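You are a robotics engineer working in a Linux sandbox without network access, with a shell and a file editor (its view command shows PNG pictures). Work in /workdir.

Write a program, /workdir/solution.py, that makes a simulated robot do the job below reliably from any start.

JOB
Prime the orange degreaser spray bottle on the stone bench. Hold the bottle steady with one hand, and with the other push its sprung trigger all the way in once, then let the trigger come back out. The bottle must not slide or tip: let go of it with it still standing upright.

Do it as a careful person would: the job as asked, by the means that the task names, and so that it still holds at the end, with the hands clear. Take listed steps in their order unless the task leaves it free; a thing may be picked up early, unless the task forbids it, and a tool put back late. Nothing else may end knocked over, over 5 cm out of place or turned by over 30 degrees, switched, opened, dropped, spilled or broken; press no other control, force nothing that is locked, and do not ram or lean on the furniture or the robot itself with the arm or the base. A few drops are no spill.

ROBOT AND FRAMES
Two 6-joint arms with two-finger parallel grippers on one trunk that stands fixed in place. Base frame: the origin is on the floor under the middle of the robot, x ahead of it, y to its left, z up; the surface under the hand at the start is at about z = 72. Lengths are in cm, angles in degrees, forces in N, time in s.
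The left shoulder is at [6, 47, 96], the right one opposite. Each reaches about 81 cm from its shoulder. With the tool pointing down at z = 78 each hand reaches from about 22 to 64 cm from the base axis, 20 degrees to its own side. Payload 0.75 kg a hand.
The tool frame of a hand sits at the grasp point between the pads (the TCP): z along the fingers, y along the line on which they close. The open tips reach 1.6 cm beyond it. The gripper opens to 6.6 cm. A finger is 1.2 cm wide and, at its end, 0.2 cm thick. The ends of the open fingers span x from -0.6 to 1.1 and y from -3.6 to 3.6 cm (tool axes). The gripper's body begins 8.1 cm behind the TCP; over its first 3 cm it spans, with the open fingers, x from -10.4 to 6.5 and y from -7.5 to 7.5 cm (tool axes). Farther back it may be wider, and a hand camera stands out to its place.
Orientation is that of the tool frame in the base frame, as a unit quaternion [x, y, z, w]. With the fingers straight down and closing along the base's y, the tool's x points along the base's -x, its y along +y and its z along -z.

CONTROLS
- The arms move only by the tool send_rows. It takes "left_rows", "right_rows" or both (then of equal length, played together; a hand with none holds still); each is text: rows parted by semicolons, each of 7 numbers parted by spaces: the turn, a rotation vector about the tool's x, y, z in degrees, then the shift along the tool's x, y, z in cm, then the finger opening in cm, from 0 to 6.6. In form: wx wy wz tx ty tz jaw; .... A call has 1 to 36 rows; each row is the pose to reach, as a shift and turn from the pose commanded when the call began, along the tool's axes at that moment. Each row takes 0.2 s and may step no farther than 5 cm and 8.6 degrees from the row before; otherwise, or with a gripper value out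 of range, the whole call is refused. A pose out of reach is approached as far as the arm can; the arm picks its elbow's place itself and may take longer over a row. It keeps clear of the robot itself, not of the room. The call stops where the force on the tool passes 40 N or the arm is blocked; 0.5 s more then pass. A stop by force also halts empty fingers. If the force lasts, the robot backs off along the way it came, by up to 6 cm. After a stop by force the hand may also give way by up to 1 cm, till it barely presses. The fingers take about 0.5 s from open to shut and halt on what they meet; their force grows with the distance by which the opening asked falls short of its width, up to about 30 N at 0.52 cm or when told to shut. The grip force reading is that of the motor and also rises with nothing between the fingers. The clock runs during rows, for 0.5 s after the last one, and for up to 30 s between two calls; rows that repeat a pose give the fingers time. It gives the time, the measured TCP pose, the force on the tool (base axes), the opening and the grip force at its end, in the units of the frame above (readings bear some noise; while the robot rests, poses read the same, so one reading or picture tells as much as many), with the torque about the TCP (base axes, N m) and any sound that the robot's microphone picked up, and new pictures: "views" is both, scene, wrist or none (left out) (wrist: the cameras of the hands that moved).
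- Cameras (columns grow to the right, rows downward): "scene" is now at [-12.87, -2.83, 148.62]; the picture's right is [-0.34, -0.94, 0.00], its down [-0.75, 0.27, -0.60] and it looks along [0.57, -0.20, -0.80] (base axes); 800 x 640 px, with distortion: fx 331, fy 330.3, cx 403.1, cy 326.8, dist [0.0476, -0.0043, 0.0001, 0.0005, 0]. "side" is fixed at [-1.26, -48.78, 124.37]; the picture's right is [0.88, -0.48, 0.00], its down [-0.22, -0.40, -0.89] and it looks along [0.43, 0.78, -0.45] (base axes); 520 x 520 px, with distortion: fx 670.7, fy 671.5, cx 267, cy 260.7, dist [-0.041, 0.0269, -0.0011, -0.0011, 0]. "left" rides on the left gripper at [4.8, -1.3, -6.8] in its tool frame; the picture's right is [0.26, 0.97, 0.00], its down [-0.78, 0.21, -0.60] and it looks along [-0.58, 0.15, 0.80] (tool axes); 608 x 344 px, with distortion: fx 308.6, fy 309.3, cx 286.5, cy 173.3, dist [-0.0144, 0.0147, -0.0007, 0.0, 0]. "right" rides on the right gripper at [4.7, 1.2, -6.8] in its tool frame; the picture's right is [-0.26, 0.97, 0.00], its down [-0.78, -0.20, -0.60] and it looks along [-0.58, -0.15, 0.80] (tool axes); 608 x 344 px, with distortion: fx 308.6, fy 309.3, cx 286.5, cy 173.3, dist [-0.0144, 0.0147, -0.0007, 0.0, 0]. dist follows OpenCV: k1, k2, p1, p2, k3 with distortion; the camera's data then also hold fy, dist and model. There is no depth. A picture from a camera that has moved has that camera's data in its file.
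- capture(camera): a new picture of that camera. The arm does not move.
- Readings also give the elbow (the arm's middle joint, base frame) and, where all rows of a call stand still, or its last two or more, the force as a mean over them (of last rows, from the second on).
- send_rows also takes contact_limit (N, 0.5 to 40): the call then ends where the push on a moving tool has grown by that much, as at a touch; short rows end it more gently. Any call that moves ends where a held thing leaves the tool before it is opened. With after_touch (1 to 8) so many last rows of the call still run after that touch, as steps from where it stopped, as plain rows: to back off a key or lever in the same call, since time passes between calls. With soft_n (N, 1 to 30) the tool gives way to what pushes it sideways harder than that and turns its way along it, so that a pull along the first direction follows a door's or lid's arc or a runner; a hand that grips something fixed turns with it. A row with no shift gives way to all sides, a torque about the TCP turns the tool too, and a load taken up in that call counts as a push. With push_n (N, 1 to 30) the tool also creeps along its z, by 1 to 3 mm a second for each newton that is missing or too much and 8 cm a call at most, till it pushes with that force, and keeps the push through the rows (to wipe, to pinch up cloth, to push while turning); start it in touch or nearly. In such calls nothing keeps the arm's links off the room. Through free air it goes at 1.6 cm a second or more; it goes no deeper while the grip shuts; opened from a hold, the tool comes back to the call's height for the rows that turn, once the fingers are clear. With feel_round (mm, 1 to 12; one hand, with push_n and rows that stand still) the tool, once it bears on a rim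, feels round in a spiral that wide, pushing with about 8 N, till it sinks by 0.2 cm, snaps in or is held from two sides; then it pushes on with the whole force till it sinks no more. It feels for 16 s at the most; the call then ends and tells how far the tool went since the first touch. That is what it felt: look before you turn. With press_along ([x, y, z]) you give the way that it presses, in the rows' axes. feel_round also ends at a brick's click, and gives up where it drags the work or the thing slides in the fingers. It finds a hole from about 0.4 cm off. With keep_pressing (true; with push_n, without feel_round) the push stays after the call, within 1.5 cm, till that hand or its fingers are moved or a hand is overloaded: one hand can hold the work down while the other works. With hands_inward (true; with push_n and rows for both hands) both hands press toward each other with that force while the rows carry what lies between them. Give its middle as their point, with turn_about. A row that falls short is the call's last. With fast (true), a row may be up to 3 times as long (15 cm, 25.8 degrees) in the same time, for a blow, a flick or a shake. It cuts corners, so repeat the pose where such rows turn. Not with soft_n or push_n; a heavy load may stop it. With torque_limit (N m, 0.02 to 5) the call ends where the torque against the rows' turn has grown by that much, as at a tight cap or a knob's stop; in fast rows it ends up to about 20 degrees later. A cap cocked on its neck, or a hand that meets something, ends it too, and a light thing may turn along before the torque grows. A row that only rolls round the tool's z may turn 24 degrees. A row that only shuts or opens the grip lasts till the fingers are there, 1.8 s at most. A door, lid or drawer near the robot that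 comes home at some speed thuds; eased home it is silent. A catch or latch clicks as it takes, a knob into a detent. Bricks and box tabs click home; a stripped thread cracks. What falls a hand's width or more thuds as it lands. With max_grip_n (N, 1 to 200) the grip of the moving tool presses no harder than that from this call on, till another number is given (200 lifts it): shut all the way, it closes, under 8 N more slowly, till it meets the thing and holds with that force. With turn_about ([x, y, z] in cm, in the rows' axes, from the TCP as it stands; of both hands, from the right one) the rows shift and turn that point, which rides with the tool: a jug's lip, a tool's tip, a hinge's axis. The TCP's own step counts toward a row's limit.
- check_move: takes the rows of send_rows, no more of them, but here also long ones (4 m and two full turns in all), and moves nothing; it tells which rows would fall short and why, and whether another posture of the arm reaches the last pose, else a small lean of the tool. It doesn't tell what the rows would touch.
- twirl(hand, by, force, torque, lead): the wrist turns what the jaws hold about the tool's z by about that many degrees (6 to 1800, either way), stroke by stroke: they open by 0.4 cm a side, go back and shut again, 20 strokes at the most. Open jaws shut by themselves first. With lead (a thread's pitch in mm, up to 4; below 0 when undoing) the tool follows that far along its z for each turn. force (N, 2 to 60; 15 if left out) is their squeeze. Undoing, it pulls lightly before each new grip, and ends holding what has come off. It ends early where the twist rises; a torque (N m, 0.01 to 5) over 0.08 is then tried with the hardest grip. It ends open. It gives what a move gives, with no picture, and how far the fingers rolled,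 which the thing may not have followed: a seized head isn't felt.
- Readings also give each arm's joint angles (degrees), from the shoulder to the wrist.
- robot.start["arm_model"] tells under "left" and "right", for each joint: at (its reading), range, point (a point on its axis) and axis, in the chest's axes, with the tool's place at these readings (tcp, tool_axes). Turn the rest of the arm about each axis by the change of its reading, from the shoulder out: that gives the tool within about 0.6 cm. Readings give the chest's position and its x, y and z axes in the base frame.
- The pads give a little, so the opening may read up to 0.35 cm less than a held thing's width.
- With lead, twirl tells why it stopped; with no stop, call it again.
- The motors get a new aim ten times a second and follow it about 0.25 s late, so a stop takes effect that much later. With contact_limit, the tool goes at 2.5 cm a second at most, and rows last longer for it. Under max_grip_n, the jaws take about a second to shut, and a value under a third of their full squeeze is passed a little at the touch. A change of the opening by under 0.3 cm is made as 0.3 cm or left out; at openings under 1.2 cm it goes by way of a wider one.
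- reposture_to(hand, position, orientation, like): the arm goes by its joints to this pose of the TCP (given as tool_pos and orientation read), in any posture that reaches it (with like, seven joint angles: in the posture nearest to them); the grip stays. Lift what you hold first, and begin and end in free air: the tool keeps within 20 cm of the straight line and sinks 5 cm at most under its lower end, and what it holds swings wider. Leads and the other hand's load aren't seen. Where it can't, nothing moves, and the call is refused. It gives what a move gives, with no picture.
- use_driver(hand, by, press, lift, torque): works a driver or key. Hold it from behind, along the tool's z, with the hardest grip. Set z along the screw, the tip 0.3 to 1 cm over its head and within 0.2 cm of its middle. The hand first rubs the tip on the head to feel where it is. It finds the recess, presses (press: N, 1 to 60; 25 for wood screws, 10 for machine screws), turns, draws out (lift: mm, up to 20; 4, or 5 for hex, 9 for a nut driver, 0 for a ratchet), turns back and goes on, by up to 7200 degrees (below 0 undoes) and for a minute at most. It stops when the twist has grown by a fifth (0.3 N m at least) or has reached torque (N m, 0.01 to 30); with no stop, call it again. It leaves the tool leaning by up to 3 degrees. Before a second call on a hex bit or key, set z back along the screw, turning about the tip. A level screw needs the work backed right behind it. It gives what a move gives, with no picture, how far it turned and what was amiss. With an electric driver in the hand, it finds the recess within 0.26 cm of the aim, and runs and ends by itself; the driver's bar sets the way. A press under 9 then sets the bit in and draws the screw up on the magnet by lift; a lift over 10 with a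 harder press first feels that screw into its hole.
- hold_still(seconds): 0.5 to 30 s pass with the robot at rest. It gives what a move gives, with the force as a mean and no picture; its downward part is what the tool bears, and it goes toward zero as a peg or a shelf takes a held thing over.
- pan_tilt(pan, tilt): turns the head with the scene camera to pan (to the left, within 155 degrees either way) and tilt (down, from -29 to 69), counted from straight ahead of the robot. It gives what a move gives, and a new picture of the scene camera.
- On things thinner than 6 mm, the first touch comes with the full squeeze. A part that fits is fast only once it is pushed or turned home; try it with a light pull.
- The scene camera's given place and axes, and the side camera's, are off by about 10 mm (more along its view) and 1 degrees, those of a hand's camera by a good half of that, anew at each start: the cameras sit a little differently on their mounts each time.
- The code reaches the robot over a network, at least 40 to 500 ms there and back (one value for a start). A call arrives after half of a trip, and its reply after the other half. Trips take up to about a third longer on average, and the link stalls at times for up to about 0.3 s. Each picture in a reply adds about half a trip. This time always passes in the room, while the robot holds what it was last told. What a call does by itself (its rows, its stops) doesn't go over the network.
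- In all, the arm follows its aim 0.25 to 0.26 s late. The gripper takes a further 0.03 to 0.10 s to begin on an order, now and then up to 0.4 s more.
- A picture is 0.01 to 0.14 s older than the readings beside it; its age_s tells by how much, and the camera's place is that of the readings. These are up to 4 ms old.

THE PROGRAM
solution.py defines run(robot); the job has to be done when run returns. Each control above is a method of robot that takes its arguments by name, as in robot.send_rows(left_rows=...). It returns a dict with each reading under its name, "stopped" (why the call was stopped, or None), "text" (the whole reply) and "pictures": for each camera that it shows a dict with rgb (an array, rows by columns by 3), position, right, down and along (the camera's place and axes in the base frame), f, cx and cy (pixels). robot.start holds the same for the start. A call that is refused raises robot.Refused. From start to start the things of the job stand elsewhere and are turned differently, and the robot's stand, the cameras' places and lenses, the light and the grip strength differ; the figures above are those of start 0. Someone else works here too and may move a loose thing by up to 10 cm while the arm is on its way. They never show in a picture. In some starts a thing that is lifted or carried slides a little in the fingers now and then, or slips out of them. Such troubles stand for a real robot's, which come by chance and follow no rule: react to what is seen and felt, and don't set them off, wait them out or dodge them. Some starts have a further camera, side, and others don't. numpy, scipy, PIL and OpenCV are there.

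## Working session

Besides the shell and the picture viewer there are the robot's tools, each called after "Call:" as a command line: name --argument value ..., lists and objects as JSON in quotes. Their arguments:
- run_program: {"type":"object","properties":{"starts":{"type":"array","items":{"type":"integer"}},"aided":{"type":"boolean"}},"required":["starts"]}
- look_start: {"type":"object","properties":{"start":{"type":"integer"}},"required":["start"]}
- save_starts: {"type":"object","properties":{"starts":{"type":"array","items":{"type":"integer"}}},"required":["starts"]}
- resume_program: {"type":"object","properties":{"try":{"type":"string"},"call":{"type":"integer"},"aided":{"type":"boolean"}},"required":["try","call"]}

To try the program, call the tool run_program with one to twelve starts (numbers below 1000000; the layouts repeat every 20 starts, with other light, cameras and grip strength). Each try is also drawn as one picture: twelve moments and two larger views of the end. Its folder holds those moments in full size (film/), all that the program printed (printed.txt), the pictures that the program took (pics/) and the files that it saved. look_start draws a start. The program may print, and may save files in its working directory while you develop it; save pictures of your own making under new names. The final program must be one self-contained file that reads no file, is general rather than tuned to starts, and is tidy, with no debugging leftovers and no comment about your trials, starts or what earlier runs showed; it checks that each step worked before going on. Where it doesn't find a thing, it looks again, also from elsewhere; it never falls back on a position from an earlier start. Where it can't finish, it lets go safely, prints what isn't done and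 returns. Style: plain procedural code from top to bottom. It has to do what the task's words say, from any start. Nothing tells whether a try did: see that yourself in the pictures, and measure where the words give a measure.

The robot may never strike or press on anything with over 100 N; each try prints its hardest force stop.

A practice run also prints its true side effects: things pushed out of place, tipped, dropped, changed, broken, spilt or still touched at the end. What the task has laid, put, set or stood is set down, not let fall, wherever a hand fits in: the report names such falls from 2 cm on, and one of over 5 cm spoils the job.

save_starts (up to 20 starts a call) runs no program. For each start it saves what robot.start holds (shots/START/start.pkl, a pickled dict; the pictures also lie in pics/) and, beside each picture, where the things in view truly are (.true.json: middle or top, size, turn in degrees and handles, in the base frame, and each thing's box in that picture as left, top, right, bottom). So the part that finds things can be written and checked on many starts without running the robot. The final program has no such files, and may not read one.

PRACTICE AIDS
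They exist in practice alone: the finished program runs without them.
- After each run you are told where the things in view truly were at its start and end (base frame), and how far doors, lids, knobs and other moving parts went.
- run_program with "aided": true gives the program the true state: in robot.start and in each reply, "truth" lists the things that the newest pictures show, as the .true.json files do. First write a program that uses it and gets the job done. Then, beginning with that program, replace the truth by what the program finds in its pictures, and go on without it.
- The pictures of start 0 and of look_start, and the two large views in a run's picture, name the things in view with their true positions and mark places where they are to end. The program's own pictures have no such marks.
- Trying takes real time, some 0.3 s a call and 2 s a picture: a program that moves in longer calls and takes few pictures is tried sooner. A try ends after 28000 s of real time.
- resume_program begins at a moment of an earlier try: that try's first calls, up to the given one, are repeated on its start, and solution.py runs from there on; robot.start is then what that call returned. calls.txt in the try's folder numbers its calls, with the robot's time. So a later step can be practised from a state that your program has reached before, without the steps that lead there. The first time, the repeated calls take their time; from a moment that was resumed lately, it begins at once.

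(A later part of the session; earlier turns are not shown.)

Call:
run_program --starts '[20,41,62,83,106,128,150,176,1013,25005,730016,512343]' --aided true

```text
start 20: the program ran to its end; ended at 146 s after 87 calls; force stops 0; side effects: none; picture: runs/011_start20/film.png
truly, at the start (base frame, cm): degreaser spray middle [35.0, -2.3, 83.2], turned 166.0 degrees; degreaser spray trigger middle [38.0, -3.1, 90.0], turned to -0.0 degrees (shut 0.0, open 20.0); cover bolt middle [45.0, 20.4, 72.4], turned -26.0 degrees; flat screwdriver middle [54.8, 1.0, 73.1], turned -24.0 degrees; bent holding rod middle [53.9, 15.6, 72.3], turned -152.0 degrees; pliers middle [51.7, -11.8, 72.8], turned 160.0 degrees; flywheel nut middle [52.5, 23.5, 72.5], turned -70.0 degrees; cover bolt middle [47.0, 27.4, 72.4], turned 51.0 degrees; puller bolt middle [65.5, 12.5, 77.9], turned to 0.0 degrees (shut 0.0, open 1440.0); small ring spanner middle [54.9, -8.2, 72.4], turned 157.0 degrees; puller spindle middle [65.5, 12.5, 75.6], slid to 0.0 (shut 0.0, open 0.6); flywheel puller middle [65.5, 12.5, 74.0], turned -90.0 degrees; long ring spanner middle [57.7, -6.8, 72.4], turned 156.0 degrees; short t-spanner middle [63.2, 6.4, 73.0], turned -117.0 degrees; long t-spanner middle [62.5, 4.2, 72.7], turned -115.0 degrees; magneto cover middle [61.0, 39.3, 74.6], turned -104.0 degrees
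truly, at the end (base frame, cm): degreaser spray middle [34.9, -2.3, 83.2], turned 166.0 degrees; degreaser spray trigger middle [37.9, -3.0, 90.0], turned to -0.0 degrees (shut 0.0, open 20.0); cover bolt middle [45.6, 53.9, 72.4], turned -9.0 degrees; cover bolt middle [47.0, 27.4, 72.4], turned 51.0 degrees; cover bolt middle [45.0, 20.4, 72.4], turned -26.0 degrees; cover bolt middle [50.0, 56.8, 72.4], turned -49.0 degrees
truly, parts that move: degreaser spray trigger turns from 0 (shut) to 20 (open) degrees: -0 at the start, -0 to 20 on the way, -0 at the end; puller bolt turns from 0 (shut) to 1440 (open) degrees: 0 at the start, 0 to 0 on the way, 0 at the end; puller spindle slides from 0 (shut) to 6 (open) mm: 0 at the start, 0 to 0 on the way, 0 at the end
Primed. The bottle stands upright, 0.1 cm from where it stood.

start 41: the program ran to its end; ended at 134 s after 83 calls; force stops 0; side effects: none; picture: runs/011_start41/film.png
truly, at the start (base frame, cm): degreaser spray middle [38.0, 11.5, 83.2], turned 121.0 degrees; degreaser spray trigger middle [39.6, 8.8, 90.0], turned to -0.0 degrees (shut 0.0, open 20.0); cover bolt middle [52.0, 32.4, 72.4], turned 51.0 degrees; cover bolt middle [50.0, 25.4, 72.4], turned -26.0 degrees; flywheel nut middle [57.5, 28.5, 72.5], turned -70.0 degrees; magneto cover middle [66.0, 44.3, 74.6], turned -104.0 degrees; bent holding rod middle [58.9, 20.6, 72.3], turned -152.0 degrees; cover bolt middle [50.6, 58.9, 72.4], turned -9.0 degrees; puller bolt middle [70.5, 17.5, 77.9], turned to 0.0 degrees (shut 0.0, open 1440.0); puller spindle middle [70.5, 17.5, 75.6], slid to 0.0 (shut 0.0, open 0.6); flywheel puller middle [70.5, 17.5, 74.0], turned -90.0 degrees; cover bolt middle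 [74.4, 32.1, 72.4], turned 91.0 degrees; cover bolt middle [55.0, 61.8, 72.4], turned -49.0 degrees; flat screwdriver middle [59.8, 6.0, 73.1], turned -24.0 degrees; oil plug bolt middle [85.6, 30.9, 103.6], turned -90.0 degrees; short t-spanner middle [68.2, 11.4, 73.0], turned -117.0 degrees
truly, at the end (base frame, cm): degreaser spray middle [38.1, 11.6, 83.2], turned 122.0 degrees; degreaser spray trigger middle [39.7, 9.0, 90.0], turned to -0.0 degrees (shut 0.0, open 20.0); cover bolt middle [52.0, 32.4, 72.4], turned 51.0 degrees; cover bolt middle [50.0, 25.4, 72.4], turned -26.0 degrees
truly, parts that move: degreaser spray trigger turns from 0 (shut) to 20 (open) degrees: -0 at the start, -0 to 20 on the way, -0 at the end; puller bolt turns from 0 (shut) to 1440 (open) degrees: 0 at the start, 0 to 0 on the way, 0 at the end; puller spindle slides from 0 (shut) to 6 (open) mm: 0 at the start, 0 to 0 on the way, 0 at the end
Primed. The bottle stands upright, 0.2 cm from where it stood.

start 62: the program ran to its end; ended at 135 s after 86 calls; force stops 0; side effects: none; picture: runs/011_start62/film.png
truly, at the start (base frame, cm): degreaser spray middle [46.7, 8.9, 83.2], turned -78.0 degrees; degreaser spray trigger middle [46.1, 11.9, 90.0], turned to -0.0 degrees (shut 0.0, open 20.0); pliers middle [61.7, -1.8, 72.8], turned 160.0 degrees; small ring spanner middle [64.9, 1.7, 72.4], turned 157.0 degrees; cover bolt middle [55.0, 30.4, 72.4], turned -26.0 degrees; long ring spanner middle [67.7, 3.2, 72.4], turned 156.0 degrees; cover bolt middle [57.1, 37.4, 72.4], turned 51.0 degrees; flat screwdriver middle [64.8, 11.0, 73.1], turned -24.0 degrees; flywheel nut middle [62.5, 33.5, 72.5], turned -70.0 degrees; bent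 holding rod middle [63.9, 25.6, 72.3], turned -152.0 degrees
truly, at the end (base frame, cm): degreaser spray middle [46.8, 8.8, 83.2], turned -78.0 degrees; degreaser spray trigger middle [46.1, 11.8, 90.0], turned to -0.0 degrees (shut 0.0, open 20.0)
truly, parts that move: degreaser spray trigger turns from 0 (shut) to 20 (open) degrees: -0 at the start, -0 to 20 on the way, -0 at the end; puller bolt turns from 0 (shut) to 1440 (open) degrees: 0 at the start, 0 to 0 on the way, 0 at the end; puller spindle slides from 0 (shut) to 6 (open) mm: 0 at the start, 0 to 0 on the way, 0 at the end
Primed. The bottle stands upright, 0.1 cm from where it stood.

start 83: the program ran to its end; ended at 256 s after 144 calls; force stops 0; side effects: none; picture: runs/011_start83/film.png
truly, at the start (base frame, cm): degreaser spray middle [49.2, 10.9, 83.2], turned 57.0 degrees; degreaser spray trigger middle [47.6, 8.3, 90.0], turned to -0.0 degrees (shut 0.0, open 20.0); cover bolt middle [55.0, 25.4, 72.4], turned -26.0 degrees; cover bolt middle [57.0, 32.4, 72.4], turned 51.0 degrees; pliers middle [61.7, -6.8, 72.8], turned 160.0 degrees; flywheel nut middle [62.5, 28.5, 72.5], turned -70.0 degrees; bent holding rod middle [63.9, 20.6, 72.3], turned -152.0 degrees; small ring spanner middle [64.8, -3.3, 72.4], turned 157.0 degrees; flat screwdriver middle [64.8, 6.0, 73.1], turned -24.0 degrees; long ring spanner middle [67.7, -1.8, 72.4], turned 156.0 degrees
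truly, at the end (base frame, cm): degreaser spray middle [49.5, 10.9, 83.2], turned 58.0 degrees; degreaser spray trigger middle [47.9, 8.3, 90.0], turned to -0.0 degrees (shut 0.0, open 20.0)
truly, parts that move: degreaser spray trigger turns from 0 (shut) to 20 (open) degrees: -0 at the start, -0 to 20 on the way, -0 at the end; puller bolt turns from 0 (shut) to 1440 (open) degrees: 0 at the start, 0 to 0 on the way, 0 at the end; puller spindle slides from 0 (shut) to 6 (open) mm: 0 at the start, 0 to 0 on the way, 0 at the end
Beginning anew: the finger is sliding off the trigger.
Primed. The bottle stands upright, 0.2 cm from where it stood.

start 106: the program ran to its end; ended at 146 s after 84 calls; force stops 0; side effects: none; picture: runs/011_start106/film.png
truly, at the start (base frame, cm): degreaser spray middle [37.4, 2.1, 83.2], turned 47.0 degrees; degreaser spray trigger middle [35.3, -0.2, 90.0], turned to -0.0 degrees (shut 0.0, open 20.0); cover bolt middle [45.0, 20.4, 72.4], turned -26.0 degrees; cover bolt middle [47.0, 27.4, 72.4], turned 51.0 degrees; flywheel nut middle [52.5, 23.5, 72.5], turned -70.0 degrees; bent holding rod middle [53.9, 15.6, 72.3], turned -152.0 degrees; flat screwdriver middle [54.8, 1.0, 73.1], turned -24.0 degrees; pliers middle [51.7, -11.8, 72.8], turned 160.0 degrees; puller bolt middle [65.5, 12.5, 77.9], turned to 0.0 degrees (shut 0.0, open 1440.0); small ring spanner middle [54.8, -8.3, 72.4], turned 157.0 degrees; puller spindle middle [65.5, 12.5, 75.6], slid to 0.0 (shut 0.0, open 0.6); flywheel puller middle [65.5, 12.5, 74.0], turned -90.0 degrees; magneto cover middle [61.0, 39.3, 74.6], turned -104.0 degrees; long ring spanner middle [57.7, -6.8, 72.4], turned 156.0 degrees; short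 t-spanner middle [63.2, 6.4, 73.0], turned -117.0 degrees; long t-spanner middle [62.5, 4.1, 72.7], turned -115.0 degrees
truly, at the end (base frame, cm): degreaser spray middle [37.4, 2.1, 83.2], turned 47.0 degrees; degreaser spray trigger middle [35.3, -0.1, 90.0], turned to -0.0 degrees (shut 0.0, open 20.0); cover bolt middle [45.6, 53.9, 72.4], turned -9.0 degrees; cover bolt middle [47.0, 27.4, 72.4], turned 51.0 degrees; cover bolt middle [45.0, 20.4, 72.4], turned -26.0 degrees; cover bolt middle [50.0, 56.8, 72.4], turned -49.0 degrees
truly, parts that move: degreaser spray trigger turns from 0 (shut) to 20 (open) degrees: -0 at the start, -0 to 20 on the way, -0 at the end; puller bolt turns from 0 (shut) to 1440 (open) degrees: 0 at the start, 0 to 0 on the way, 0 at the end; puller spindle slides from 0 (shut) to 6 (open) mm: 0 at the start, 0 to 0 on the way, 0 at the end
Primed. The bottle stands upright, 0.1 cm from where it stood.

start 128: the program ran to its end; ended at 133 s after 76 calls; force stops 0; side effects: none; picture: runs/011_start128/film.png
truly, at the start (base frame, cm): degreaser spray middle [39.5, -10.1, 83.2], turned -51.0 degrees; degreaser spray trigger middle [37.6, -7.7, 90.0], turned to -0.0 degrees (shut 0.0, open 20.0); cover bolt middle [55.0, 20.4, 72.4], turned -26.0 degrees; flat screwdriver middle [64.8, 1.0, 73.1], turned -24.0 degrees; pliers middle [61.7, -11.8, 72.8], turned 160.0 degrees; cover bolt middle [57.0, 27.4, 72.4], turned 51.0 degrees; bent holding rod middle [63.9, 15.6, 72.3], turned -152.0 degrees; small ring spanner middle [64.8, -8.3, 72.4], turned 157.0 degrees; flywheel nut middle [62.5, 23.5, 72.5], turned -70.0 degrees; long ring spanner middle [67.7, -6.8, 72.4], turned 156.0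 degrees
truly, at the end (base frame, cm): degreaser spray middle [39.4, -10.2, 83.2], turned -51.0 degrees; degreaser spray trigger middle [37.5, -7.8, 90.0], turned to -0.0 degrees (shut 0.0, open 20.0)
truly, parts that move: degreaser spray trigger turns from 0 (shut) to 20 (open) degrees: -0 at the start, -0 to 20 on the way, -0 at the end; puller bolt turns from 0 (shut) to 1440 (open) degrees: 0 at the start, 0 to 0 on the way, 0 at the end; puller spindle slides from 0 (shut) to 6 (open) mm: 0 at the start, 0 to 0 on the way, 0 at the end
Primed. The bottle stands upright, 0.4 cm from where it stood.

start 150: the program ran to its end; ended at 146 s after 81 calls; force stops 0; side effects: none; picture: runs/011_start150/film.png
truly, at the start (base frame, cm): degreaser spray middle [36.4, 0.7, 83.2], turned 38.0 degrees; degreaser spray trigger middle [34.0, -1.2, 90.0], turned to -0.0 degrees (shut 0.0, open 20.0); cover bolt middle [50.0, 30.4, 72.4], turned -26.0 degrees; flat screwdriver middle [59.8, 11.0, 73.1], turned -24.0 degrees; pliers middle [56.7, -1.8, 72.8], turned 160.0 degrees; bent holding rod middle [58.9, 25.6, 72.3], turned -152.0 degrees; small ring spanner middle [59.9, 1.7, 72.4], turned 157.0 degrees; cover bolt middle [52.1, 37.4, 72.4], turned 51.0 degrees; flywheel nut middle [57.5, 33.5, 72.5], turned -70.0 degrees; long ring spanner middle [62.7, 3.2, 72.4], turned 156.0 degrees; puller bolt middle [70.5, 22.5, 77.9], turned to 0.0 degrees (shut 0.0, open 1440.0); puller spindle middle [70.5, 22.5, 75.6], slid to 0.0 (shut 0.0, open 0.6); short t-spanner middle [68.2, 16.4, 73.0], turned -117.0 degrees; flywheel puller middle [70.5, 22.5, 74.0], turned -90.0 degrees; long t-spanner middle [67.5, 14.1, 72.7], turned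 -115.0 degrees
truly, at the end (base frame, cm): degreaser spray middle [36.5, 0.7, 83.2], turned 38.0 degrees; degreaser spray trigger middle [34.1, -1.2, 90.0], turned to -0.0 degrees (shut 0.0, open 20.0); cover bolt middle [50.0, 30.4, 72.4], turned -26.0 degrees; cover bolt middle [52.1, 37.4, 72.4], turned 51.0 degrees
truly, parts that move: degreaser spray trigger turns from 0 (shut) to 20 (open) degrees: -0 at the start, -0 to 20 on the way, -0 at the end; puller bolt turns from 0 (shut) to 1440 (open) degrees: 0 at the start, 0 to 0 on the way, 0 at the end; puller spindle slides from 0 (shut) to 6 (open) mm: 0 at the start, 0 to 0 on the way, 0 at the end
Primed. The bottle stands upright, 0.1 cm from where it stood.

start 176: the program ran to its end; ended at 120 s after 79 calls; force stops 1, the hardest at 40 N; side effects: none; picture: runs/011_start176/film.png
truly, at the start (base frame, cm): degreaser spray middle [33.2, -15.2, 83.2], turned -78.0 degrees; degreaser spray trigger middle [32.6, -12.2, 90.0], turned to -0.0 degrees (shut 0.0, open 20.0); flat screwdriver middle [54.8, 1.0, 73.1], turned -24.0 degrees; pliers middle [51.7, -11.8, 72.8], turned 160.0 degrees; small ring spanner middle [54.9, -8.2, 72.4], turned 157.0 degrees; cover bolt middle [45.0, 20.4, 72.4], turned -26.0 degrees; long ring spanner middle [57.7, -6.8, 72.4], turned 156.0 degrees; bent holding rod middle [53.9, 15.6, 72.3], turned -152.0 degrees; puller bolt middle [65.5, 12.5, 77.9], turned to 0.0 degrees (shut 0.0, open 1440.0); flywheel nut middle [52.5, 23.5, 72.5], turned -70.0 degrees; short t-spanner middle [63.2, 6.4, 73.0], turned -117.0 degrees; cover bolt middle [47.0, 27.4, 72.4], turned 51.0 degrees; long t-spanner middle [62.5, 4.2, 72.7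], turned -115.0 degrees; puller spindle middle [65.5, 12.5, 75.6], slid to 0.0 (shut 0.0, open 0.6); flywheel puller middle [65.5, 12.5, 74.0], turned -90.0 degrees
truly, at the end (base frame, cm): degreaser spray middle [33.3, -15.2, 83.2], turned -78.0 degrees; degreaser spray trigger middle [32.6, -12.2, 90.0], turned to -0.0 degrees (shut 0.0, open 20.0); cover bolt middle [45.6, 53.9, 72.4], turned -9.0 degrees; cover bolt middle [47.0, 27.4, 72.4], turned 51.0 degrees; cover bolt middle [45.0, 20.4, 72.4], turned -26.0 degrees
truly, parts that move: degreaser spray trigger turns from 0 (shut) to 20 (open) degrees: -0 at the start, -0 to 20 on the way, -0 at the end; puller bolt turns from 0 (shut) to 1440 (open) degrees: 0 at the start, 0 to 0 on the way, 0 at the end; puller spindle slides from 0 (shut) to 6 (open) mm: 0 at the start, 0 to 0 on the way, 0 at the end
Stopped, as a move of the left and right hand fell short: stopped in row 3 (left hand): the force on the tool passed its limit at 40 N (the readings are from after the stop); the commanded pose is now the measured one. Not done: push the trigger all the way in; let it come back out; see the bottle standing in its place.

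start 1013: the program ran to its end; ended at 148 s after 83 calls; force stops 0; side effects: none; picture: runs/011_start1013/film.png
truly, at the start (base frame, cm): degreaser spray middle [39.9, -3.9, 83.2], turned -167.0 degrees; degreaser spray trigger middle [42.9, -3.2, 90.0], turned to -0.0 degrees (shut 0.0, open 20.0); pliers middle [56.7, -6.8, 72.8], turned 160.0 degrees; small ring spanner middle [59.8, -3.3, 72.4], turned 157.0 degrees; cover bolt middle [50.0, 25.4, 72.4], turned -26.0 degrees; long ring spanner middle [62.7, -1.8, 72.4], turned 156.0 degrees; flat screwdriver middle [59.8, 6.0, 73.1], turned -24.0 degrees; cover bolt middle [52.0, 32.4, 72.4], turned 51.0 degrees; bent holding rod middle [58.9, 20.6, 72.3], turned -152.0 degrees; flywheel nut middle [57.5, 28.5, 72.5], turned -70.0 degrees; puller bolt middle [70.5, 17.5, 77.9], turned to 0.0 degrees (shut 0.0, open 1440.0); puller spindle middle [70.5, 17.5, 75.6], slid to 0.0 (shut 0.0, open 0.6); short t-spanner middle [68.2, 11.4, 73.0], turned -117.0 degrees; flywheel puller middle [70.5, 17.5, 74.0], turned -90.0 degrees
truly, at the end (base frame, cm): degreaser spray middle [39.8, -4.0, 83.2], turned -167.0 degrees; degreaser spray trigger middle [42.8, -3.3, 90.0], turned to -0.0 degrees (shut 0.0, open 20.0); cover bolt middle [52.0, 32.4, 72.4], turned 51.0 degrees; cover bolt middle [50.0, 25.4, 72.4], turned -26.0 degrees
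truly, parts that move: degreaser spray trigger turns from 0 (shut) to 20 (open) degrees: -0 at the start, -0 to 20 on the way, -0 at the end; puller bolt turns from 0 (shut) to 1440 (open) degrees: 0 at the start, 0 to 0 on the way, 0 at the end; puller spindle slides from 0 (shut) to 6 (open) mm: 0 at the start, 0 to 0 on the way, 0 at the end
Primed. The bottle stands upright, 0.1 cm from where it stood.

start 25005: the program ran to its end; ended at 139 s after 82 calls; force stops 0; side effects: none; picture: runs/011_start25005/film.png
truly, at the start (base frame, cm): degreaser spray middle [44.9, 5.5, 83.2], turned -162.0 degrees; degreaser spray trigger middle [47.8, 6.4, 90.0], turned to -0.0 degrees (shut 0.0, open 20.0); cover bolt middle [55.0, 20.4, 72.4], turned -26.0 degrees; cover bolt middle [57.0, 27.4, 72.4], turned 51.0 degrees; flywheel nut middle [62.5, 23.5, 72.5], turned -70.0 degrees; bent holding rod middle [63.9, 15.6, 72.3], turned -152.0 degrees; pliers middle [61.7, -11.8, 72.8], turned 160.0 degrees; small ring spanner middle [64.9, -8.2, 72.4], turned 157.0 degrees; magneto cover middle [71.0, 39.3, 74.6], turned -104.0 degrees; cover bolt middle [55.6, 53.9, 72.4], turned -9.0 degrees; flat screwdriver middle [64.8, 1.0, 73.1], turned -24.0 degrees; long ring spanner middle [67.7, -6.8, 72.4], turned 156.0 degrees; puller bolt middle [75.5, 12.5, 77.9], turned to 0.0 degrees (shut 0.0, open 1440.0)
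truly, at the end (base frame, cm): degreaser spray middle [44.9, 5.4, 83.2], turned -163.0 degrees; degreaser spray trigger middle [47.8, 6.3, 90.0], turned to -0.0 degrees (shut 0.0, open 20.0)
truly, parts that move: degreaser spray trigger turns from 0 (shut) to 20 (open) degrees: -0 at the start, -0 to 20 on the way, -0 at the end; puller bolt turns from 0 (shut) to 1440 (open) degrees: 0 at the start, 0 to 0 on the way, 0 at the end
Primed. The bottle stands upright, 0.1 cm from where it stood.

start 730016: the program ran to its end; ended at 224 s after 148 calls; force stops 2, the hardest at 40 N; side effects: none; picture: runs/011_start730016/film.png
truly, at the start (base frame, cm): degreaser spray middle [33.2, -15.2, 83.2], turned -78.0 degrees; degreaser spray trigger middle [32.6, -12.2, 90.0], turned to -0.0 degrees (shut 0.0, open 20.0); flat screwdriver middle [54.8, 1.0, 73.1], turned -24.0 degrees; pliers middle [51.7, -11.8, 72.8], turned 160.0 degrees; cover bolt middle [45.0, 20.4, 72.4], turned -26.0 degrees; small ring spanner middle [54.8, -8.3, 72.4], turned 157.0 degrees; long ring spanner middle [57.7, -6.8, 72.4], turned 156.0 degrees; bent holding rod middle [53.9, 15.6, 72.3], turned -152.0 degrees
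truly, at the end (base frame, cm): degreaser spray middle [33.1, -15.3, 83.2], turned -77.0 degrees; degreaser spray trigger middle [32.4, -12.3, 90.0], turned to -0.0 degrees (shut 0.0, open 20.0); cover bolt middle [45.6, 53.9, 72.4], turned -9.0 degrees; cover bolt middle [47.0, 27.4, 72.4], turned 51.0 degrees; cover bolt middle [45.0, 20.4, 72.4], turned -26.0 degrees
truly, parts that move: degreaser spray trigger turns from 0 (shut) to 20 (open) degrees: -0 at the start, -0 to 17.6 on the way, -0 at the end; puller bolt turns from 0 (shut) to 1440 (open) degrees: 0 at the start, 0 to 0 on the way, 0 at the end; puller spindle slides from 0 (shut) to 6 (open) mm: 0 at the start, 0 to 0 on the way, 0 at the end
Beginning anew: a move of the left and right hand fell short: stopped in row 3 (left hand): the force on the tool passed its limit at 40 N (the readings are from after the stop); the commanded pose is now the measured one.
Stopped, as a move of the left and right hand fell short: stopped in row 3 (left hand): the force on the tool passed its limit at 40 N (the readings are from after the stop); the commanded pose is now the measured one. Not done: push the trigger all the way in; let it come back out; see the bottle standing in its place.

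start 512343: the program ran to its end; ended at 149 s after 83 calls; force stops 0; side effects: none; picture: runs/011_start512343/film.png
truly, at the start (base frame, cm): degreaser spray middle [49.2, 10.9, 83.2], turned 57.0 degrees; degreaser spray trigger middle [47.6, 8.3, 90.0], turned to -0.0 degrees (shut 0.0, open 20.0); cover bolt middle [55.0, 25.4, 72.4], turned -26.0 degrees; pliers middle [61.7, -6.8, 72.8], turned 160.0 degrees; cover bolt middle [57.0, 32.4, 72.4], turned 51.0 degrees; small ring spanner middle [64.9, -3.2, 72.4], turned 157.0 degrees; flat screwdriver middle [64.8, 6.0, 73.1], turned -24.0 degrees; flywheel nut middle [62.5, 28.5, 72.5], turned -70.0 degrees; long ring spanner middle [67.7, -1.8, 72.4], turned 156.0 degrees; bent holding rod middle [63.9, 20.6, 72.3], turned -152.0 degrees
truly, at the end (base frame, cm): degreaser spray middle [49.3, 10.8, 83.2], turned 57.0 degrees; degreaser spray trigger middle [47.6, 8.3, 90.0], turned to -0.0 degrees (shut 0.0, open 20.0)
truly, parts that move: degreaser spray trigger turns from 0 (shut) to 20 (open) degrees: -0 at the start, -0 to 20 on the way, -0 at the end; puller bolt turns from 0 (shut) to 1440 (open) degrees: 0 at the start, 0 to 0 on the way, 0 at the end; puller spindle slides from 0 (shut) to 6 (open) mm: 0 at the start, 0 to 0 on the way, 0 at the end
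Primed. The bottle stands upright, 0.1 cm from where it stood.
```

```bash
cd /workdir/dev && python sum.py 011; cat t11.py; cat rep.py; python t11.py 011_start176; python t11.py 011_start730016; python t11.py 011_start83
```

```text
011_start20 move 0.1/0.1 tilt 0 yaw 1 w2.37 F come 18,15 push 19,30 back 22 q 0.81 0.81 jump 3.9 0.7 slant 31 y 0.12..0.21 z 16.07..16.51 n 14 tq 0.84 ang 20.3/20.0 20.4/20.0 f 7
011_start41 move 0.1/0.1 tilt 0 yaw 1 w2.38 F come 16,16 push 23,26 back 19 q 0.79 0.83 jump 1.8 0.2 slant 39 y 0.08..0.26 z 16.57..16.79 n 15 tq 0.87 ang 19.9/19.7 20.1/20.0 f 12
011_start62 move 0.2/0.1 tilt 0 yaw 1 w2.75 F come 21,20 push 21,26 back 21 q 0.72 0.68 jump 2.1 0.5 slant 60 y -0.24..-0.12 z 16.32..16.67 n 14 tq 0.81 ang 21.0/20.0 20.9/20.0 f 9
011_start83 move 0.6/0.1 tilt 3 yaw 3 w2.76 F come 16,26 push 18,30 back 26 q 0.57 0.63 jump 2.9 0.8 slant 57 y -0.12..0.02 z 15.70..16.37 n 18 tq 0.72 ang 20.5/19.8 20.6/20.0 f 7
011_start106 move 0.1/0.0 tilt 1 yaw 1 w2.79 F come 14,18 push 19,35 back 21 q 0.67 0.70 jump 3.2 0.8 slant 30 y 0.03..0.19 z 16.56..16.76 n 13 tq 0.45 ang 20.6/20.0 20.6/20.0 f 7
011_start128 move 0.2/0.1 tilt 1 yaw 1 w2.75 F come 14,17 push 22,35 back 20 q 0.75 0.77 jump 2.6 0.5 slant 40 y 0.18..0.25 z 16.41..16.68 n 12 tq 0.85 ang 20.6/20.0 20.7/20.0 f 6
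011_start150 move 0.2/0.1 tilt 1 yaw 1 w2.77 F come 14,16 push 18,31 back 18 q 0.65 0.71 jump 1.3 0.3 slant 42 y 0.09..0.20 z 16.25..16.46 n 13 tq 0.71 ang 20.2/20.0 20.2/20.0 f 7
011_start176 move 0.1/0.1 tilt 0 yaw 1 w2.38 F come 14,21 push 19,36 back 23 q 0.78 0.73 jump 2.9 0.4 slant 61 y -0.07..0.11 z 16.16..16.54 n 12 tq 0.85 ang 16.9/16.9 17.9/17.8 f 8
011_start1013 move 0.1/0.1 tilt 1 yaw 1 w2.38 F come 16,18 push 16,35 back 22 q 0.82 0.82 jump 3.0 0.4 slant 31 y 0.16..0.29 z 16.03..16.69 n 14 tq 0.89 ang 20.7/20.0 20.8/20.0 f 7
011_start25005 move 0.2/0.1 tilt 1 yaw 1 w2.38 F come 20,17 push 19,35 back 22 q 0.82 0.73 jump 3.7 0.5 slant 31 y 0.19..0.25 z 15.97..16.40 n 13 tq 0.62 ang 20.8/20.0 20.8/20.0 f 6
011_start512343 move 0.2/0.1 tilt 1 yaw 0 w2.76 F come 16,19 push 20,30 back 21 q 0.72 0.60 jump 2.6 0.7 slant 59 y -0.04..0.03 z 15.78..16.39 n 15 tq 0.64 ang 19.7/20.0 19.6/20.0 f 8
011_start730016 move 0.2/0.1 tilt 0 yaw 1 w2.38 F come 15,23 push 18,36 back 24 q 0.79 0.78 jump 1.9 0.4 slant 60 y -0.01..0.50 z 16.24..16.88 n 19 tq 0.88 ang 13.4/13.3 16.2/16.1 f 8
from t10 import *
for run in sys.argv[1:]:
  for path in sorted(glob.glob('/workdir/runs/'+run+'*')):
    L,S=load(path); print(path); byc={s['call']-1:s for s in S}
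    st=dict(L[0][3]); aims={h:tool_pose(st,h) for h in HANDS}; B=None
    ph=[s['hand'] for s in S if s['extra'] is not None]
    if not ph: continue
    h=ph[0]; o=[x for x in HANDS if x!=h][0]; on=False; state=dict(depth=0,force=0,trim=np.zeros(3),brace=np.zeros(3))
    for i,(stk,name,kw,r) in enumerate(L):
        for x in HANDS:
            if x+'_rows' in kw:
                v=np.array(kw[x+'_rows'].split(';')[-1].split(),float); aims[x]=tool_pose(r,x) if r['stopped'] else nudge(aims[x],np.r_[v[3:6],np.radians(v[:3])],np.zeros(3))
        b,g=tru(r); state=r.get('state',state)
        if 'set_jaw' in stk and B is None: B=true_pose(lastb); R=B[:3,:3]; c0=np.array(lastb['centre'])
        if b: lastb=b
        isx=i in byc and byc[i]['extra'] is not None
        if isx and not on: on=True; rest=np.array(r[o+'_tool_pos'])
        if isx or 'let_out' in stk:
            f=lambda v,n=1:'['+' '.join('%5.*f'%(n,x) for x in v)+']'
            line=[i,'P%3.0f'%norm(r[h+'_wrist_force']),'d%.2f f%.1f'%(state['depth'],state['force']),f(state['trim']@R)[6:],'H%3.0f'%norm(r[o+'_wrist_force']),'br',f(state['brace']@R)[:12],'mv',f((r[o+'_tool_pos']-rest)@R,2)]
            if isx:
                s=byc[i]; T=inv(s['pose'])@s['mount']; fy=np.sign(T[0,1])*3.3
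                line+=['tip',f(carry(T,TIP+[0,fy,0]),2),'q%.2f'%s['share'],f(s['extra'],2),g and g['now'],b and f((b['centre']-c0)@R)+' %d'%b['tilt']]
            print(' '.join(' '.join(map(str,line)).split()))
from lib import *
import os
def load(path):
    L,S=pickle.load(open(path+'/log.pkl','rb')); return L,S
def pic(r,c):
    p=dict(r['pictures'][c]); p['rgb']=cv2.imdecode(p['rgb'],1); return p
def tru(r):
    t=r.get('truth') or []
    b=[x for x in t if x['name']=='degreaser spray']; g=[x for x in t if x['name']=='degreaser spray trigger']
    return (b[0] if b else None),(g[0] if g else None)
def seen_view(L,s):
    r=L[s['call']-1][3]; v=prepare(pic(r,s['hand'])); hide_fingers(v,s['mount'],r[s['hand']+'_gripper_width']); return v
if __name__=='__main__':
    path=sorted(glob.glob('/workdir/runs/*'+sys.argv[1]))[-1]; L,S=load(path); lo=int(sys.argv[2]) if len(sys.argv)>2 else 0; hi=int(sys.argv[3]) if len(sys.argv)>3 else 9999
    byc={s['call']-1:s for s in S}; ims=[];nm=[]
    for i,(st,name,kw,r) in enumerate(L):
        if not lo<=i<=hi: continue
        b,g=tru(r); T=(' | %s y%.0f t%s g%s'%(b['centre'],b['yaw'],b['tilt'],g and g['now'])) if b else ''
        if name=='send_rows' and i not in byc:
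            h='left' if 'left_rows' in kw else 'right'
            print(i,'%.0f'%r['t'],'>'.join(st.split('>')[-3:-1]),h[0],r[h+'_tool_pos'],'F',np.round(r[h+'_wrist_force']).astype(int),r[h+'_gripper_width'],r['stopped'] or '')
        elif i in byc:
            s=byc[i]; tool=inv(s['pose'])@s['mount']; d=difference(s['expected'],s['pose'],CENTRE)
            print(i,'   SEE',s['hand'][0],'q %.2f'%s['share'],'tip',carry(tool,TIP),'jump',d[:3],np.degrees(d[3:]).round(1),s['extra'] if s['extra'] is not None else '',T)
            ims.append(draw(seen_view(L,s),RIGID+s['parts'],s['pose'],1,False)); nm.append('%d %.2f'%(i,s['share']))
        elif T: print(i,name,T)
    for k in range(0,len(ims),24): cv2.imwrite('/workdir/tmp/z%d.png'%(k//24),tile(ims[k:k+24],4,456,258,nm[k:k+24]))
/workdir/runs/011_start176
36 P 21 d0.23 f0.1 0.0 0.0] H 13 br [ 0.0 0.0 mv [ 0.00 0.00 0.00] tip [ 4.77 0.11 16.54] q0.76 [ 0.22 0.86] -0.0 [ -0.0 -0.1 0.0] 0
38 P 24 d0.37 f0.9 0.0 0.0] H 12 br [ 0.0 0.0 mv [-0.01 0.00 0.00] tip [ 4.64 0.07 16.35] q0.75 [ 0.14 0.88] -0.0 [ -0.0 -0.1 0.0] 0
40 P 22 d0.48 f1.9 0.0 0.0] H 14 br [ 0.1 0.1 mv [-0.03 -0.01 -0.01] tip [ 4.54 0.01 16.16] q0.78 [ 1.06 0.90] 0.9 [ -0.0 -0.1 0.0] 0
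42 P 28 d0.56 f3.1 0.0 0.1] H 14 br [ 0.3 0.1 mv [-0.04 -0.01 0.00] tip [ 4.47 -0.07 16.36] q0.76 [ 3.25 0.87] 3.1 [ -0.0 -0.1 0.0] 0
44 P 23 d0.68 f4.0 0.0 0.1] H 17 br [ 0.5 0.1 mv [-0.04 -0.01 -0.01] tip [ 4.37 0.04 16.42] q0.75 [ 5.22 0.85] 5.2 [ -0.0 -0.1 0.0] 0
46 P 31 d0.76 f5.2 0.0 0.1] H 17 br [ 0.7 0.2 mv [-0.06 0.00 -0.03] tip [ 4.28 0.06 16.47] q0.75 [ 7.11 0.88] 7.1 [ -0.0 -0.1 0.0] 0
48 P 27 d0.91 f5.9 0.0 0.1] H 16 br [ 0.9 0.1 mv [-0.06 0.01 -0.03] tip [ 4.16 0.06 16.44] q0.77 [ 9.20 0.90] 9.3 [ -0.0 -0.1 0.0] 0
50 P 34 d1.10 f6.3 0.0 0.1] H 17 br [ 1.2 0.1 mv [-0.06 0.01 -0.03] tip [ 3.93 0.07 16.40] q0.73 [13.21 0.88] 13.3 [ -0.0 -0.1 0.0] 0
52 P 34 d1.29 f6.7 0.0 0.1] H 17 br [ 1.4 0.1 mv [-0.06 0.01 -0.03] tip [ 3.78 0.06 16.39] q0.75 [16.01 0.90] 16.0 [ -0.0 -0.1 0.0] 0
54 P 35 d1.35 f7.3 0.0 0.1] H 17 br [ 1.7 -0.0 mv [-0.06 0.02 -0.03] tip [ 3.73 0.06 16.39] q0.73 [16.87 0.88] 16.9 [ -0.0 -0.1 0.0] 0
56 P 34 d1.38 f8.2 0.0 0.1] H 17 br [ 1.9 -0.1 mv [-0.06 0.02 -0.03] tip [ 3.67 0.06 16.38] q0.75 [17.89 0.91] 17.8 [ -0.0 -0.1 0.0] 0
58 P 23 d1.53 f8.2 0.0 0.1] H 19 br [ 2.1 -0.2 mv [-0.05 0.03 -0.03] tip [ 3.55 0.07 16.38] q0.77 [20.00 0.89] 20.0 [ -0.0 -0.1 0.0] 0
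60 P 27 d1.18 f5.4 0.0 0.1] H 16 br [ 1.9 -0.2 mv [-0.12 0.01 -0.01]
61 P 25 d0.87 f3.2 0.0 0.0] H 13 br [ 1.6 -0.2 mv [-0.10 0.03 -0.01]
62 P 17 d0.49 f2.3 0.0 0.0] H 11 br [ 1.4 -0.2 mv [-0.09 0.03 -0.01]
63 P 26 d0.34 f0.1 0.0 0.0] H 11 br [ 1.2 -0.3 mv [-0.06 0.04 -0.01]
64 P 23 d0.18 f0.0 0.0 0.0] H 11 br [ 1.0 -0.4 mv [-0.06 0.04 -0.01]
65 P 24 d-0.02 f0.0 0.0 0.0] H 8 br [ 0.9 -0.4 mv [-0.06 0.04 0.00]
66 P 25 d-0.25 f0.0 0.0 0.0] H 9 br [ 0.9 -0.4 mv [-0.06 0.03 0.00]
/workdir/runs/011_start730016
36 P 22 d0.14 f0.8 0.0 0.0] H 10 br [ 0.0 -0.0 mv [ 0.00 0.00 0.00] tip [ 4.83 0.09 16.50] q0.80 [ 0.12 0.89] -0.0 [ 0.0 0.0 0.0] 0
38 P 22 d0.37 f0.9 0.0 0.0] H 12 br [ 0.1 -0.0 mv [-0.01 0.00 -0.01] tip [ 4.64 0.09 16.43] q0.79 [ 0.13 0.90] -0.0 [ 0.0 0.0 0.0] 0
40 P 28 d0.43 f2.2 0.0 0.0] H 12 br [ 0.3 0.1 mv [-0.05 -0.03 -0.01] tip [ 4.57 0.02 16.28] q0.78 [ 0.91 0.92] 0.8 [ 0.0 0.0 0.0] 0
42 P 9 d0.54 f3.2 0.0 0.0] H 12 br [ 0.5 0.1 mv [-0.05 -0.03 -0.01] tip [ 4.49 0.04 16.24] q0.79 [ 2.15 0.91] 2.1 [ 0.0 0.0 0.0] 0
44 P 23 d0.66 f4.1 0.0 0.1] H 13 br [ 0.7 0.3 mv [-0.05 -0.03 -0.01] tip [ 4.37 0.01 16.39] q0.79 [ 4.83 0.90] 4.8 [ 0.0 0.0 0.0] 0
46 P 31 d0.78 f5.0 0.0 0.1] H 15 br [ 1.0 0.4 mv [-0.06 -0.03 -0.01] tip [ 4.25 -0.00 16.45] q0.79 [ 7.43 0.92] 7.4 [ 0.0 0.0 0.0] 0
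48 P 32 d0.96 f5.5 0.0 0.1] H 16 br [ 1.3 0.5 mv [-0.06 -0.03 -0.01] tip [ 4.10 -0.00 16.42] q0.79 [10.06 0.91] 10.0 [ 0.0 0.0 0.0] 0
50 P 34 d1.04 f6.7 0.0 0.1] H 17 br [ 1.6 0.6 mv [-0.06 -0.02 -0.01] tip [ 3.99 -0.00 16.40] q0.78 [12.13 0.91] 12.0 [ 0.0 0.0 0.0] 0
52 P 30 d1.21 f7.3 0.0 0.1] H 16 br [ 2.0 0.4 mv [-0.09 0.06 -0.01] tip [ 3.88 -0.00 16.38] q0.79 [14.07 0.92] 14.0 [ -0.1 0.0 0.1] 0
54 P 34 d1.33 f8.2 0.0 0.1] H 17 br [ 2.4 0.1 mv [-0.09 0.06 -0.01] tip [ 3.79 -0.01 16.38] q0.78 [15.65 0.91] 15.6 [ -0.1 0.0 0.1] 0
56 P 27 d1.05 f4.8 0.0 0.0] H 15 br [ 1.8 0.0 mv [-0.05 0.01 -0.03]
57 P 25 d0.84 f2.1 0.0 0.0] H 12 br [ 1.4 -0.0 mv [-0.05 0.01 -0.03]
58 P 11 d0.49 f1.4 0.0 0.0] H 11 br [ 1.1 -0.1 mv [-0.05 0.02 -0.03]
59 P 26 d0.37 f0.0 0.0 0.0] H 9 br [ 0.9 -0.2 mv [-0.03 0.03 -0.03]
60 P 25 d0.18 f0.0 0.0 0.0] H 8 br [ 0.7 -0.2 mv [-0.03 0.03 -0.03]
61 P 25 d0.05 f0.0 0.0 0.0] H 7 br [ 0.6 -0.2 mv [-0.03 0.03 -0.02]
62 P 25 d-0.14 f0.0 0.0 0.0] H 7 br [ 0.5 -0.2 mv [-0.03 0.03 -0.02]
63 P 25 d-0.36 f0.0 0.0 0.0] H 7 br [ 0.5 -0.3 mv [-0.03 0.03 -0.03]
112 P 17 d0.30 f0.0 0.0 0.0] H 9 br [ 0.0 0.0 mv [ 0.37 0.16 -0.06] tip [ 4.76 0.50 16.88] q0.79 [ 0.10 0.88] -0.0 [ -0.1 0.1 0.0] 0
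114 P 29 d0.55 f0.0 -0.2 0.0] H 14 br [ 0.2 0.1 mv [ 0.31 0.13 -0.07] tip [ 4.56 0.36 16.42] q0.79 [ 1.33 0.90] 1.3 [ -0.1 0.1 0.0] 0
116 P 29 d0.78 f0.2 -0.4 0.0] H 11 br [ 0.6 0.4 mv [ 0.26 0.09 -0.05] tip [ 4.35 0.16 16.36] q0.80 [ 5.12 0.91] 5.0 [ -0.1 0.1 0.1] 0
118 P 30 d0.87 f1.2 -0.4 0.0] H 13 br [ 1.1 0.7 mv [ 0.25 0.09 -0.06] tip [ 4.25 0.10 16.30] q0.79 [ 6.60 0.90] 6.5 [ -0.1 0.1 0.1] 0
120 P 27 d0.97 f2.3 -0.4 0.0] H 11 br [ 1.6 0.9 mv [ 0.26 0.10 -0.06] tip [ 4.16 0.05 16.29] q0.79 [ 8.17 0.92] 8.1 [ -0.1 0.1 0.1] 0
122 P 31 d1.11 f3.1 -0.4 0.0] H 18 br [ 2.0 1.1 mv [ 0.27 0.13 -0.06] tip [ 4.01 0.05 16.26] q0.80 [10.86 0.94] 10.8 [ -0.1 0.1 0.1] 0
124 P 22 d1.26 f3.8 -0.4 0.1] H 16 br [ 2.4 1.2 mv [ 0.27 0.14 -0.06] tip [ 3.86 0.05 16.25] q0.78 [13.41 0.92] 13.3 [ -0.1 0.1 0.1] 0
126 P 34 d1.43 f4.3 -0.4 0.1] H 14 br [ 2.9 1.3 mv [ 0.25 0.15 -0.06] tip [ 3.70 0.05 16.24] q0.79 [16.17 0.93] 16.1 [ -0.1 0.1 0.1] 0
128 P 35 d1.52 f4.8 -0.4 0.1] H 16 br [ 3.4 1.3 mv [ 0.26 0.16 -0.06] tip [ 3.61 0.06 16.23] q0.78 [17.61 0.93] 17.6 [ -0.1 0.1 0.0] 0
130 P 24 d1.17 f3.1 -0.3 0.1] H 18 br [ 2.6 0.7 mv [ 0.27 0.19 -0.06]
131 P 25 d0.80 f2.2 -0.2 0.1] H 13 br [ 2.1 0.3 mv [ 0.28 0.21 -0.06]
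132 P 25 d0.48 f1.2 -0.1 0.0] H 14 br [ 1.6 0.0 mv [ 0.31 0.20 -0.06]
133 P 26 d0.21 f0.2 -0.1 0.0] H 9 br [ 1.1 -0.2 mv [ 0.34 0.22 -0.07]
134 P 25 d-0.11 f0.0 -0.0 0.0] H 9 br [ 0.8 -0.4 mv [ 0.36 0.23 -0.07]
135 P 25 d-0.37 f0.0 -0.0 0.0] H 7 br [ 0.6 -0.6 mv [ 0.36 0.23 -0.07]
/workdir/runs/011_start83
42 P 23 d0.21 f0.3 0.0 0.0] H 11 br [ 0.5 0.0 mv [ 0.00 0.00 0.00] tip [ 5.12 -0.03 16.33] q0.65 [ 1.06 0.72] 1.5 [ -0.5 0.3 0.2] 3
44 P 24 d0.47 f0.2 0.0 0.0] H 12 br [ 1.1 -0.1 mv [-0.05 0.02 0.01] tip [ 4.94 -0.06 16.33] q0.66 [ 4.42 0.78] 4.6 [ -0.6 0.3 0.2] 3
46 P 25 d0.71 f0.3 0.0 0.0] H 11 br [ 1.9 -0.2 mv [-0.08 0.03 0.02] tip [ 4.74 -0.08 16.30] q0.70 [ 7.70 0.80] 7.6 [ -0.7 0.3 0.2] 3
48 P 26 d0.91 f0.6 0.0 0.0] H 12 br [ 2.9 -0.4 mv [-0.10 0.04 0.02] tip [ 4.56 -0.10 16.26] q0.71 [10.72 0.80] 10.5 [ -0.7 0.3 0.2] 3
50 P 27 d1.07 f1.3 0.0 0.0] H 12 br [ 3.8 -0.6 mv [-0.10 0.04 0.02] tip [ 4.44 -0.12 16.21] q0.71 [12.57 0.84] 12.2 [ -0.7 0.3 0.2] 3
52 P 25 d1.26 f1.7 0.0 0.1] H 12 br [ 4.7 -0.8 mv [-0.05 0.03 0.02] tip [ 4.14 -0.03 15.70] q0.73 [13.84 0.82] 13.1 [ -0.6 0.3 0.2] 3
53 P 25 d0.71 f2.5 0.0 0.1] H 10 br [ 2.1 -0.2 mv [ 0.35 -0.07 -0.06]
54 P 29 d0.27 f2.3 0.0 0.0] H 10 br [ -0.5 0.5 mv [ 0.60 -0.15 -0.12]
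55 P 26 d-0.25 f2.6 0.0 0.0] H 9 br [ -2.2 1.0 mv [ 0.58 -0.15 -0.13]
105 P 24 d0.21 f0.3 0.0 0.0] H 10 br [ 0.4 -0.3 mv [-0.03 0.18 -0.03] tip [ 5.08 -0.04 16.37] q0.63 [ 1.70 0.74] 2.4 [ -0.6 0.4 0.2] 3
107 P 25 d0.37 f0.9 0.0 0.0] H 11 br [ 1.0 -0.6 mv [-0.08 0.19 -0.03] tip [ 4.98 -0.07 16.32] q0.66 [ 3.72 0.75] 4.1 [ -0.7 0.4 0.2] 3
109 P 25 d0.55 f1.4 0.0 0.0] H 11 br [ 1.8 -0.8 mv [-0.11 0.17 -0.03] tip [ 4.84 -0.11 16.34] q0.69 [ 6.57 0.80] 6.6 [ -0.7 0.4 0.2] 3
111 P 15 d0.82 f1.3 0.0 0.0] H 12 br [ 2.6 -1.1 mv [-0.11 0.15 -0.03] tip [ 4.58 -0.12 16.31] q0.70 [10.86 0.81] 10.6 [ -0.7 0.4 0.2] 3
113 P 29 d1.00 f1.7 0.0 -0.0] H 15 br [ 3.4 -1.2 mv [-0.11 0.13 -0.03] tip [ 4.37 -0.11 16.20] q0.71 [13.56 0.80] 13.2 [ -0.7 0.4 0.2] 3
115 P 27 d1.10 f2.8 0.0 0.1] H 12 br [ 4.0 -1.2 mv [-0.06 0.09 -0.03] tip [ 4.24 -0.04 15.78] q0.71 [13.10 0.81] 12.5 [ -0.7 0.4 0.2] 3
117 P 24 d1.21 f3.8 0.0 0.4] H 13 br [ 4.5 -1.0 mv [-0.01 0.05 -0.02] tip [ 4.05 0.01 15.76] q0.70 [15.55 0.81] 14.8 [ -0.7 0.3 0.2] 2
119 P 28 d1.28 f5.0 0.0 0.7] H 16 br [ 4.7 -0.7 mv [ 0.04 0.06 -0.04] tip [ 3.94 0.01 15.76] q0.70 [16.96 0.82] 16.3 [ -0.7 0.3 0.2] 2
121 P 28 d1.32 f5.8 0.0 1.0] H 16 br [ 4.8 -0.5 mv [ 0.10 0.04 -0.04] tip [ 3.82 0.02 15.84] q0.69 [19.19 0.79] 18.6 [ -0.5 0.3 0.2] 2
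123 P 27 d1.36 f6.6 0.0 1.3] H 17 br [ 4.5 -0.0 mv [ 0.15 0.00 -0.04] tip [ 3.77 -0.01 15.89] q0.67 [20.47 0.80] 19.8 [ -0.5 0.3 0.2] 2
125 P 13 d1.41 f7.3 0.0 1.6] H 18 br [ 4.3 0.4 mv [ 0.14 0.01 -0.04] tip [ 3.72 0.01 15.86] q0.65 [20.62 0.74] 20.0 [ -0.5 0.3 0.2] 2
126 P 32 d0.77 f6.7 0.0 1.0] H 14 br [ 1.5 0.8 mv [ 0.39 -0.02 -0.09]
127 P 32 d0.30 f5.3 0.0 0.7] H 16 br [ -0.7 1.2 mv [ 0.49 -0.04 -0.14]
128 P 30 d-0.14 f4.0 0.0 0.4] H 14 br [ -2.5 1.7 mv [ 0.59 -0.08 -0.14]
129 P 25 d-0.50 f2.7 0.0 0.3] H 13 br [ -3.4 1.6 mv [ 0.52 -0.01 -0.12]
130 P 23 d-0.50 f2.7 0.0 0.3] H 12 br [ -3.4 1.6 mv [ 0.51 -0.00 -0.12] tip [ 5.26 -0.04 16.23] q0.69 [ 0.68 0.82] -0.0 [ -0.2 0.2 0.1] 1
```

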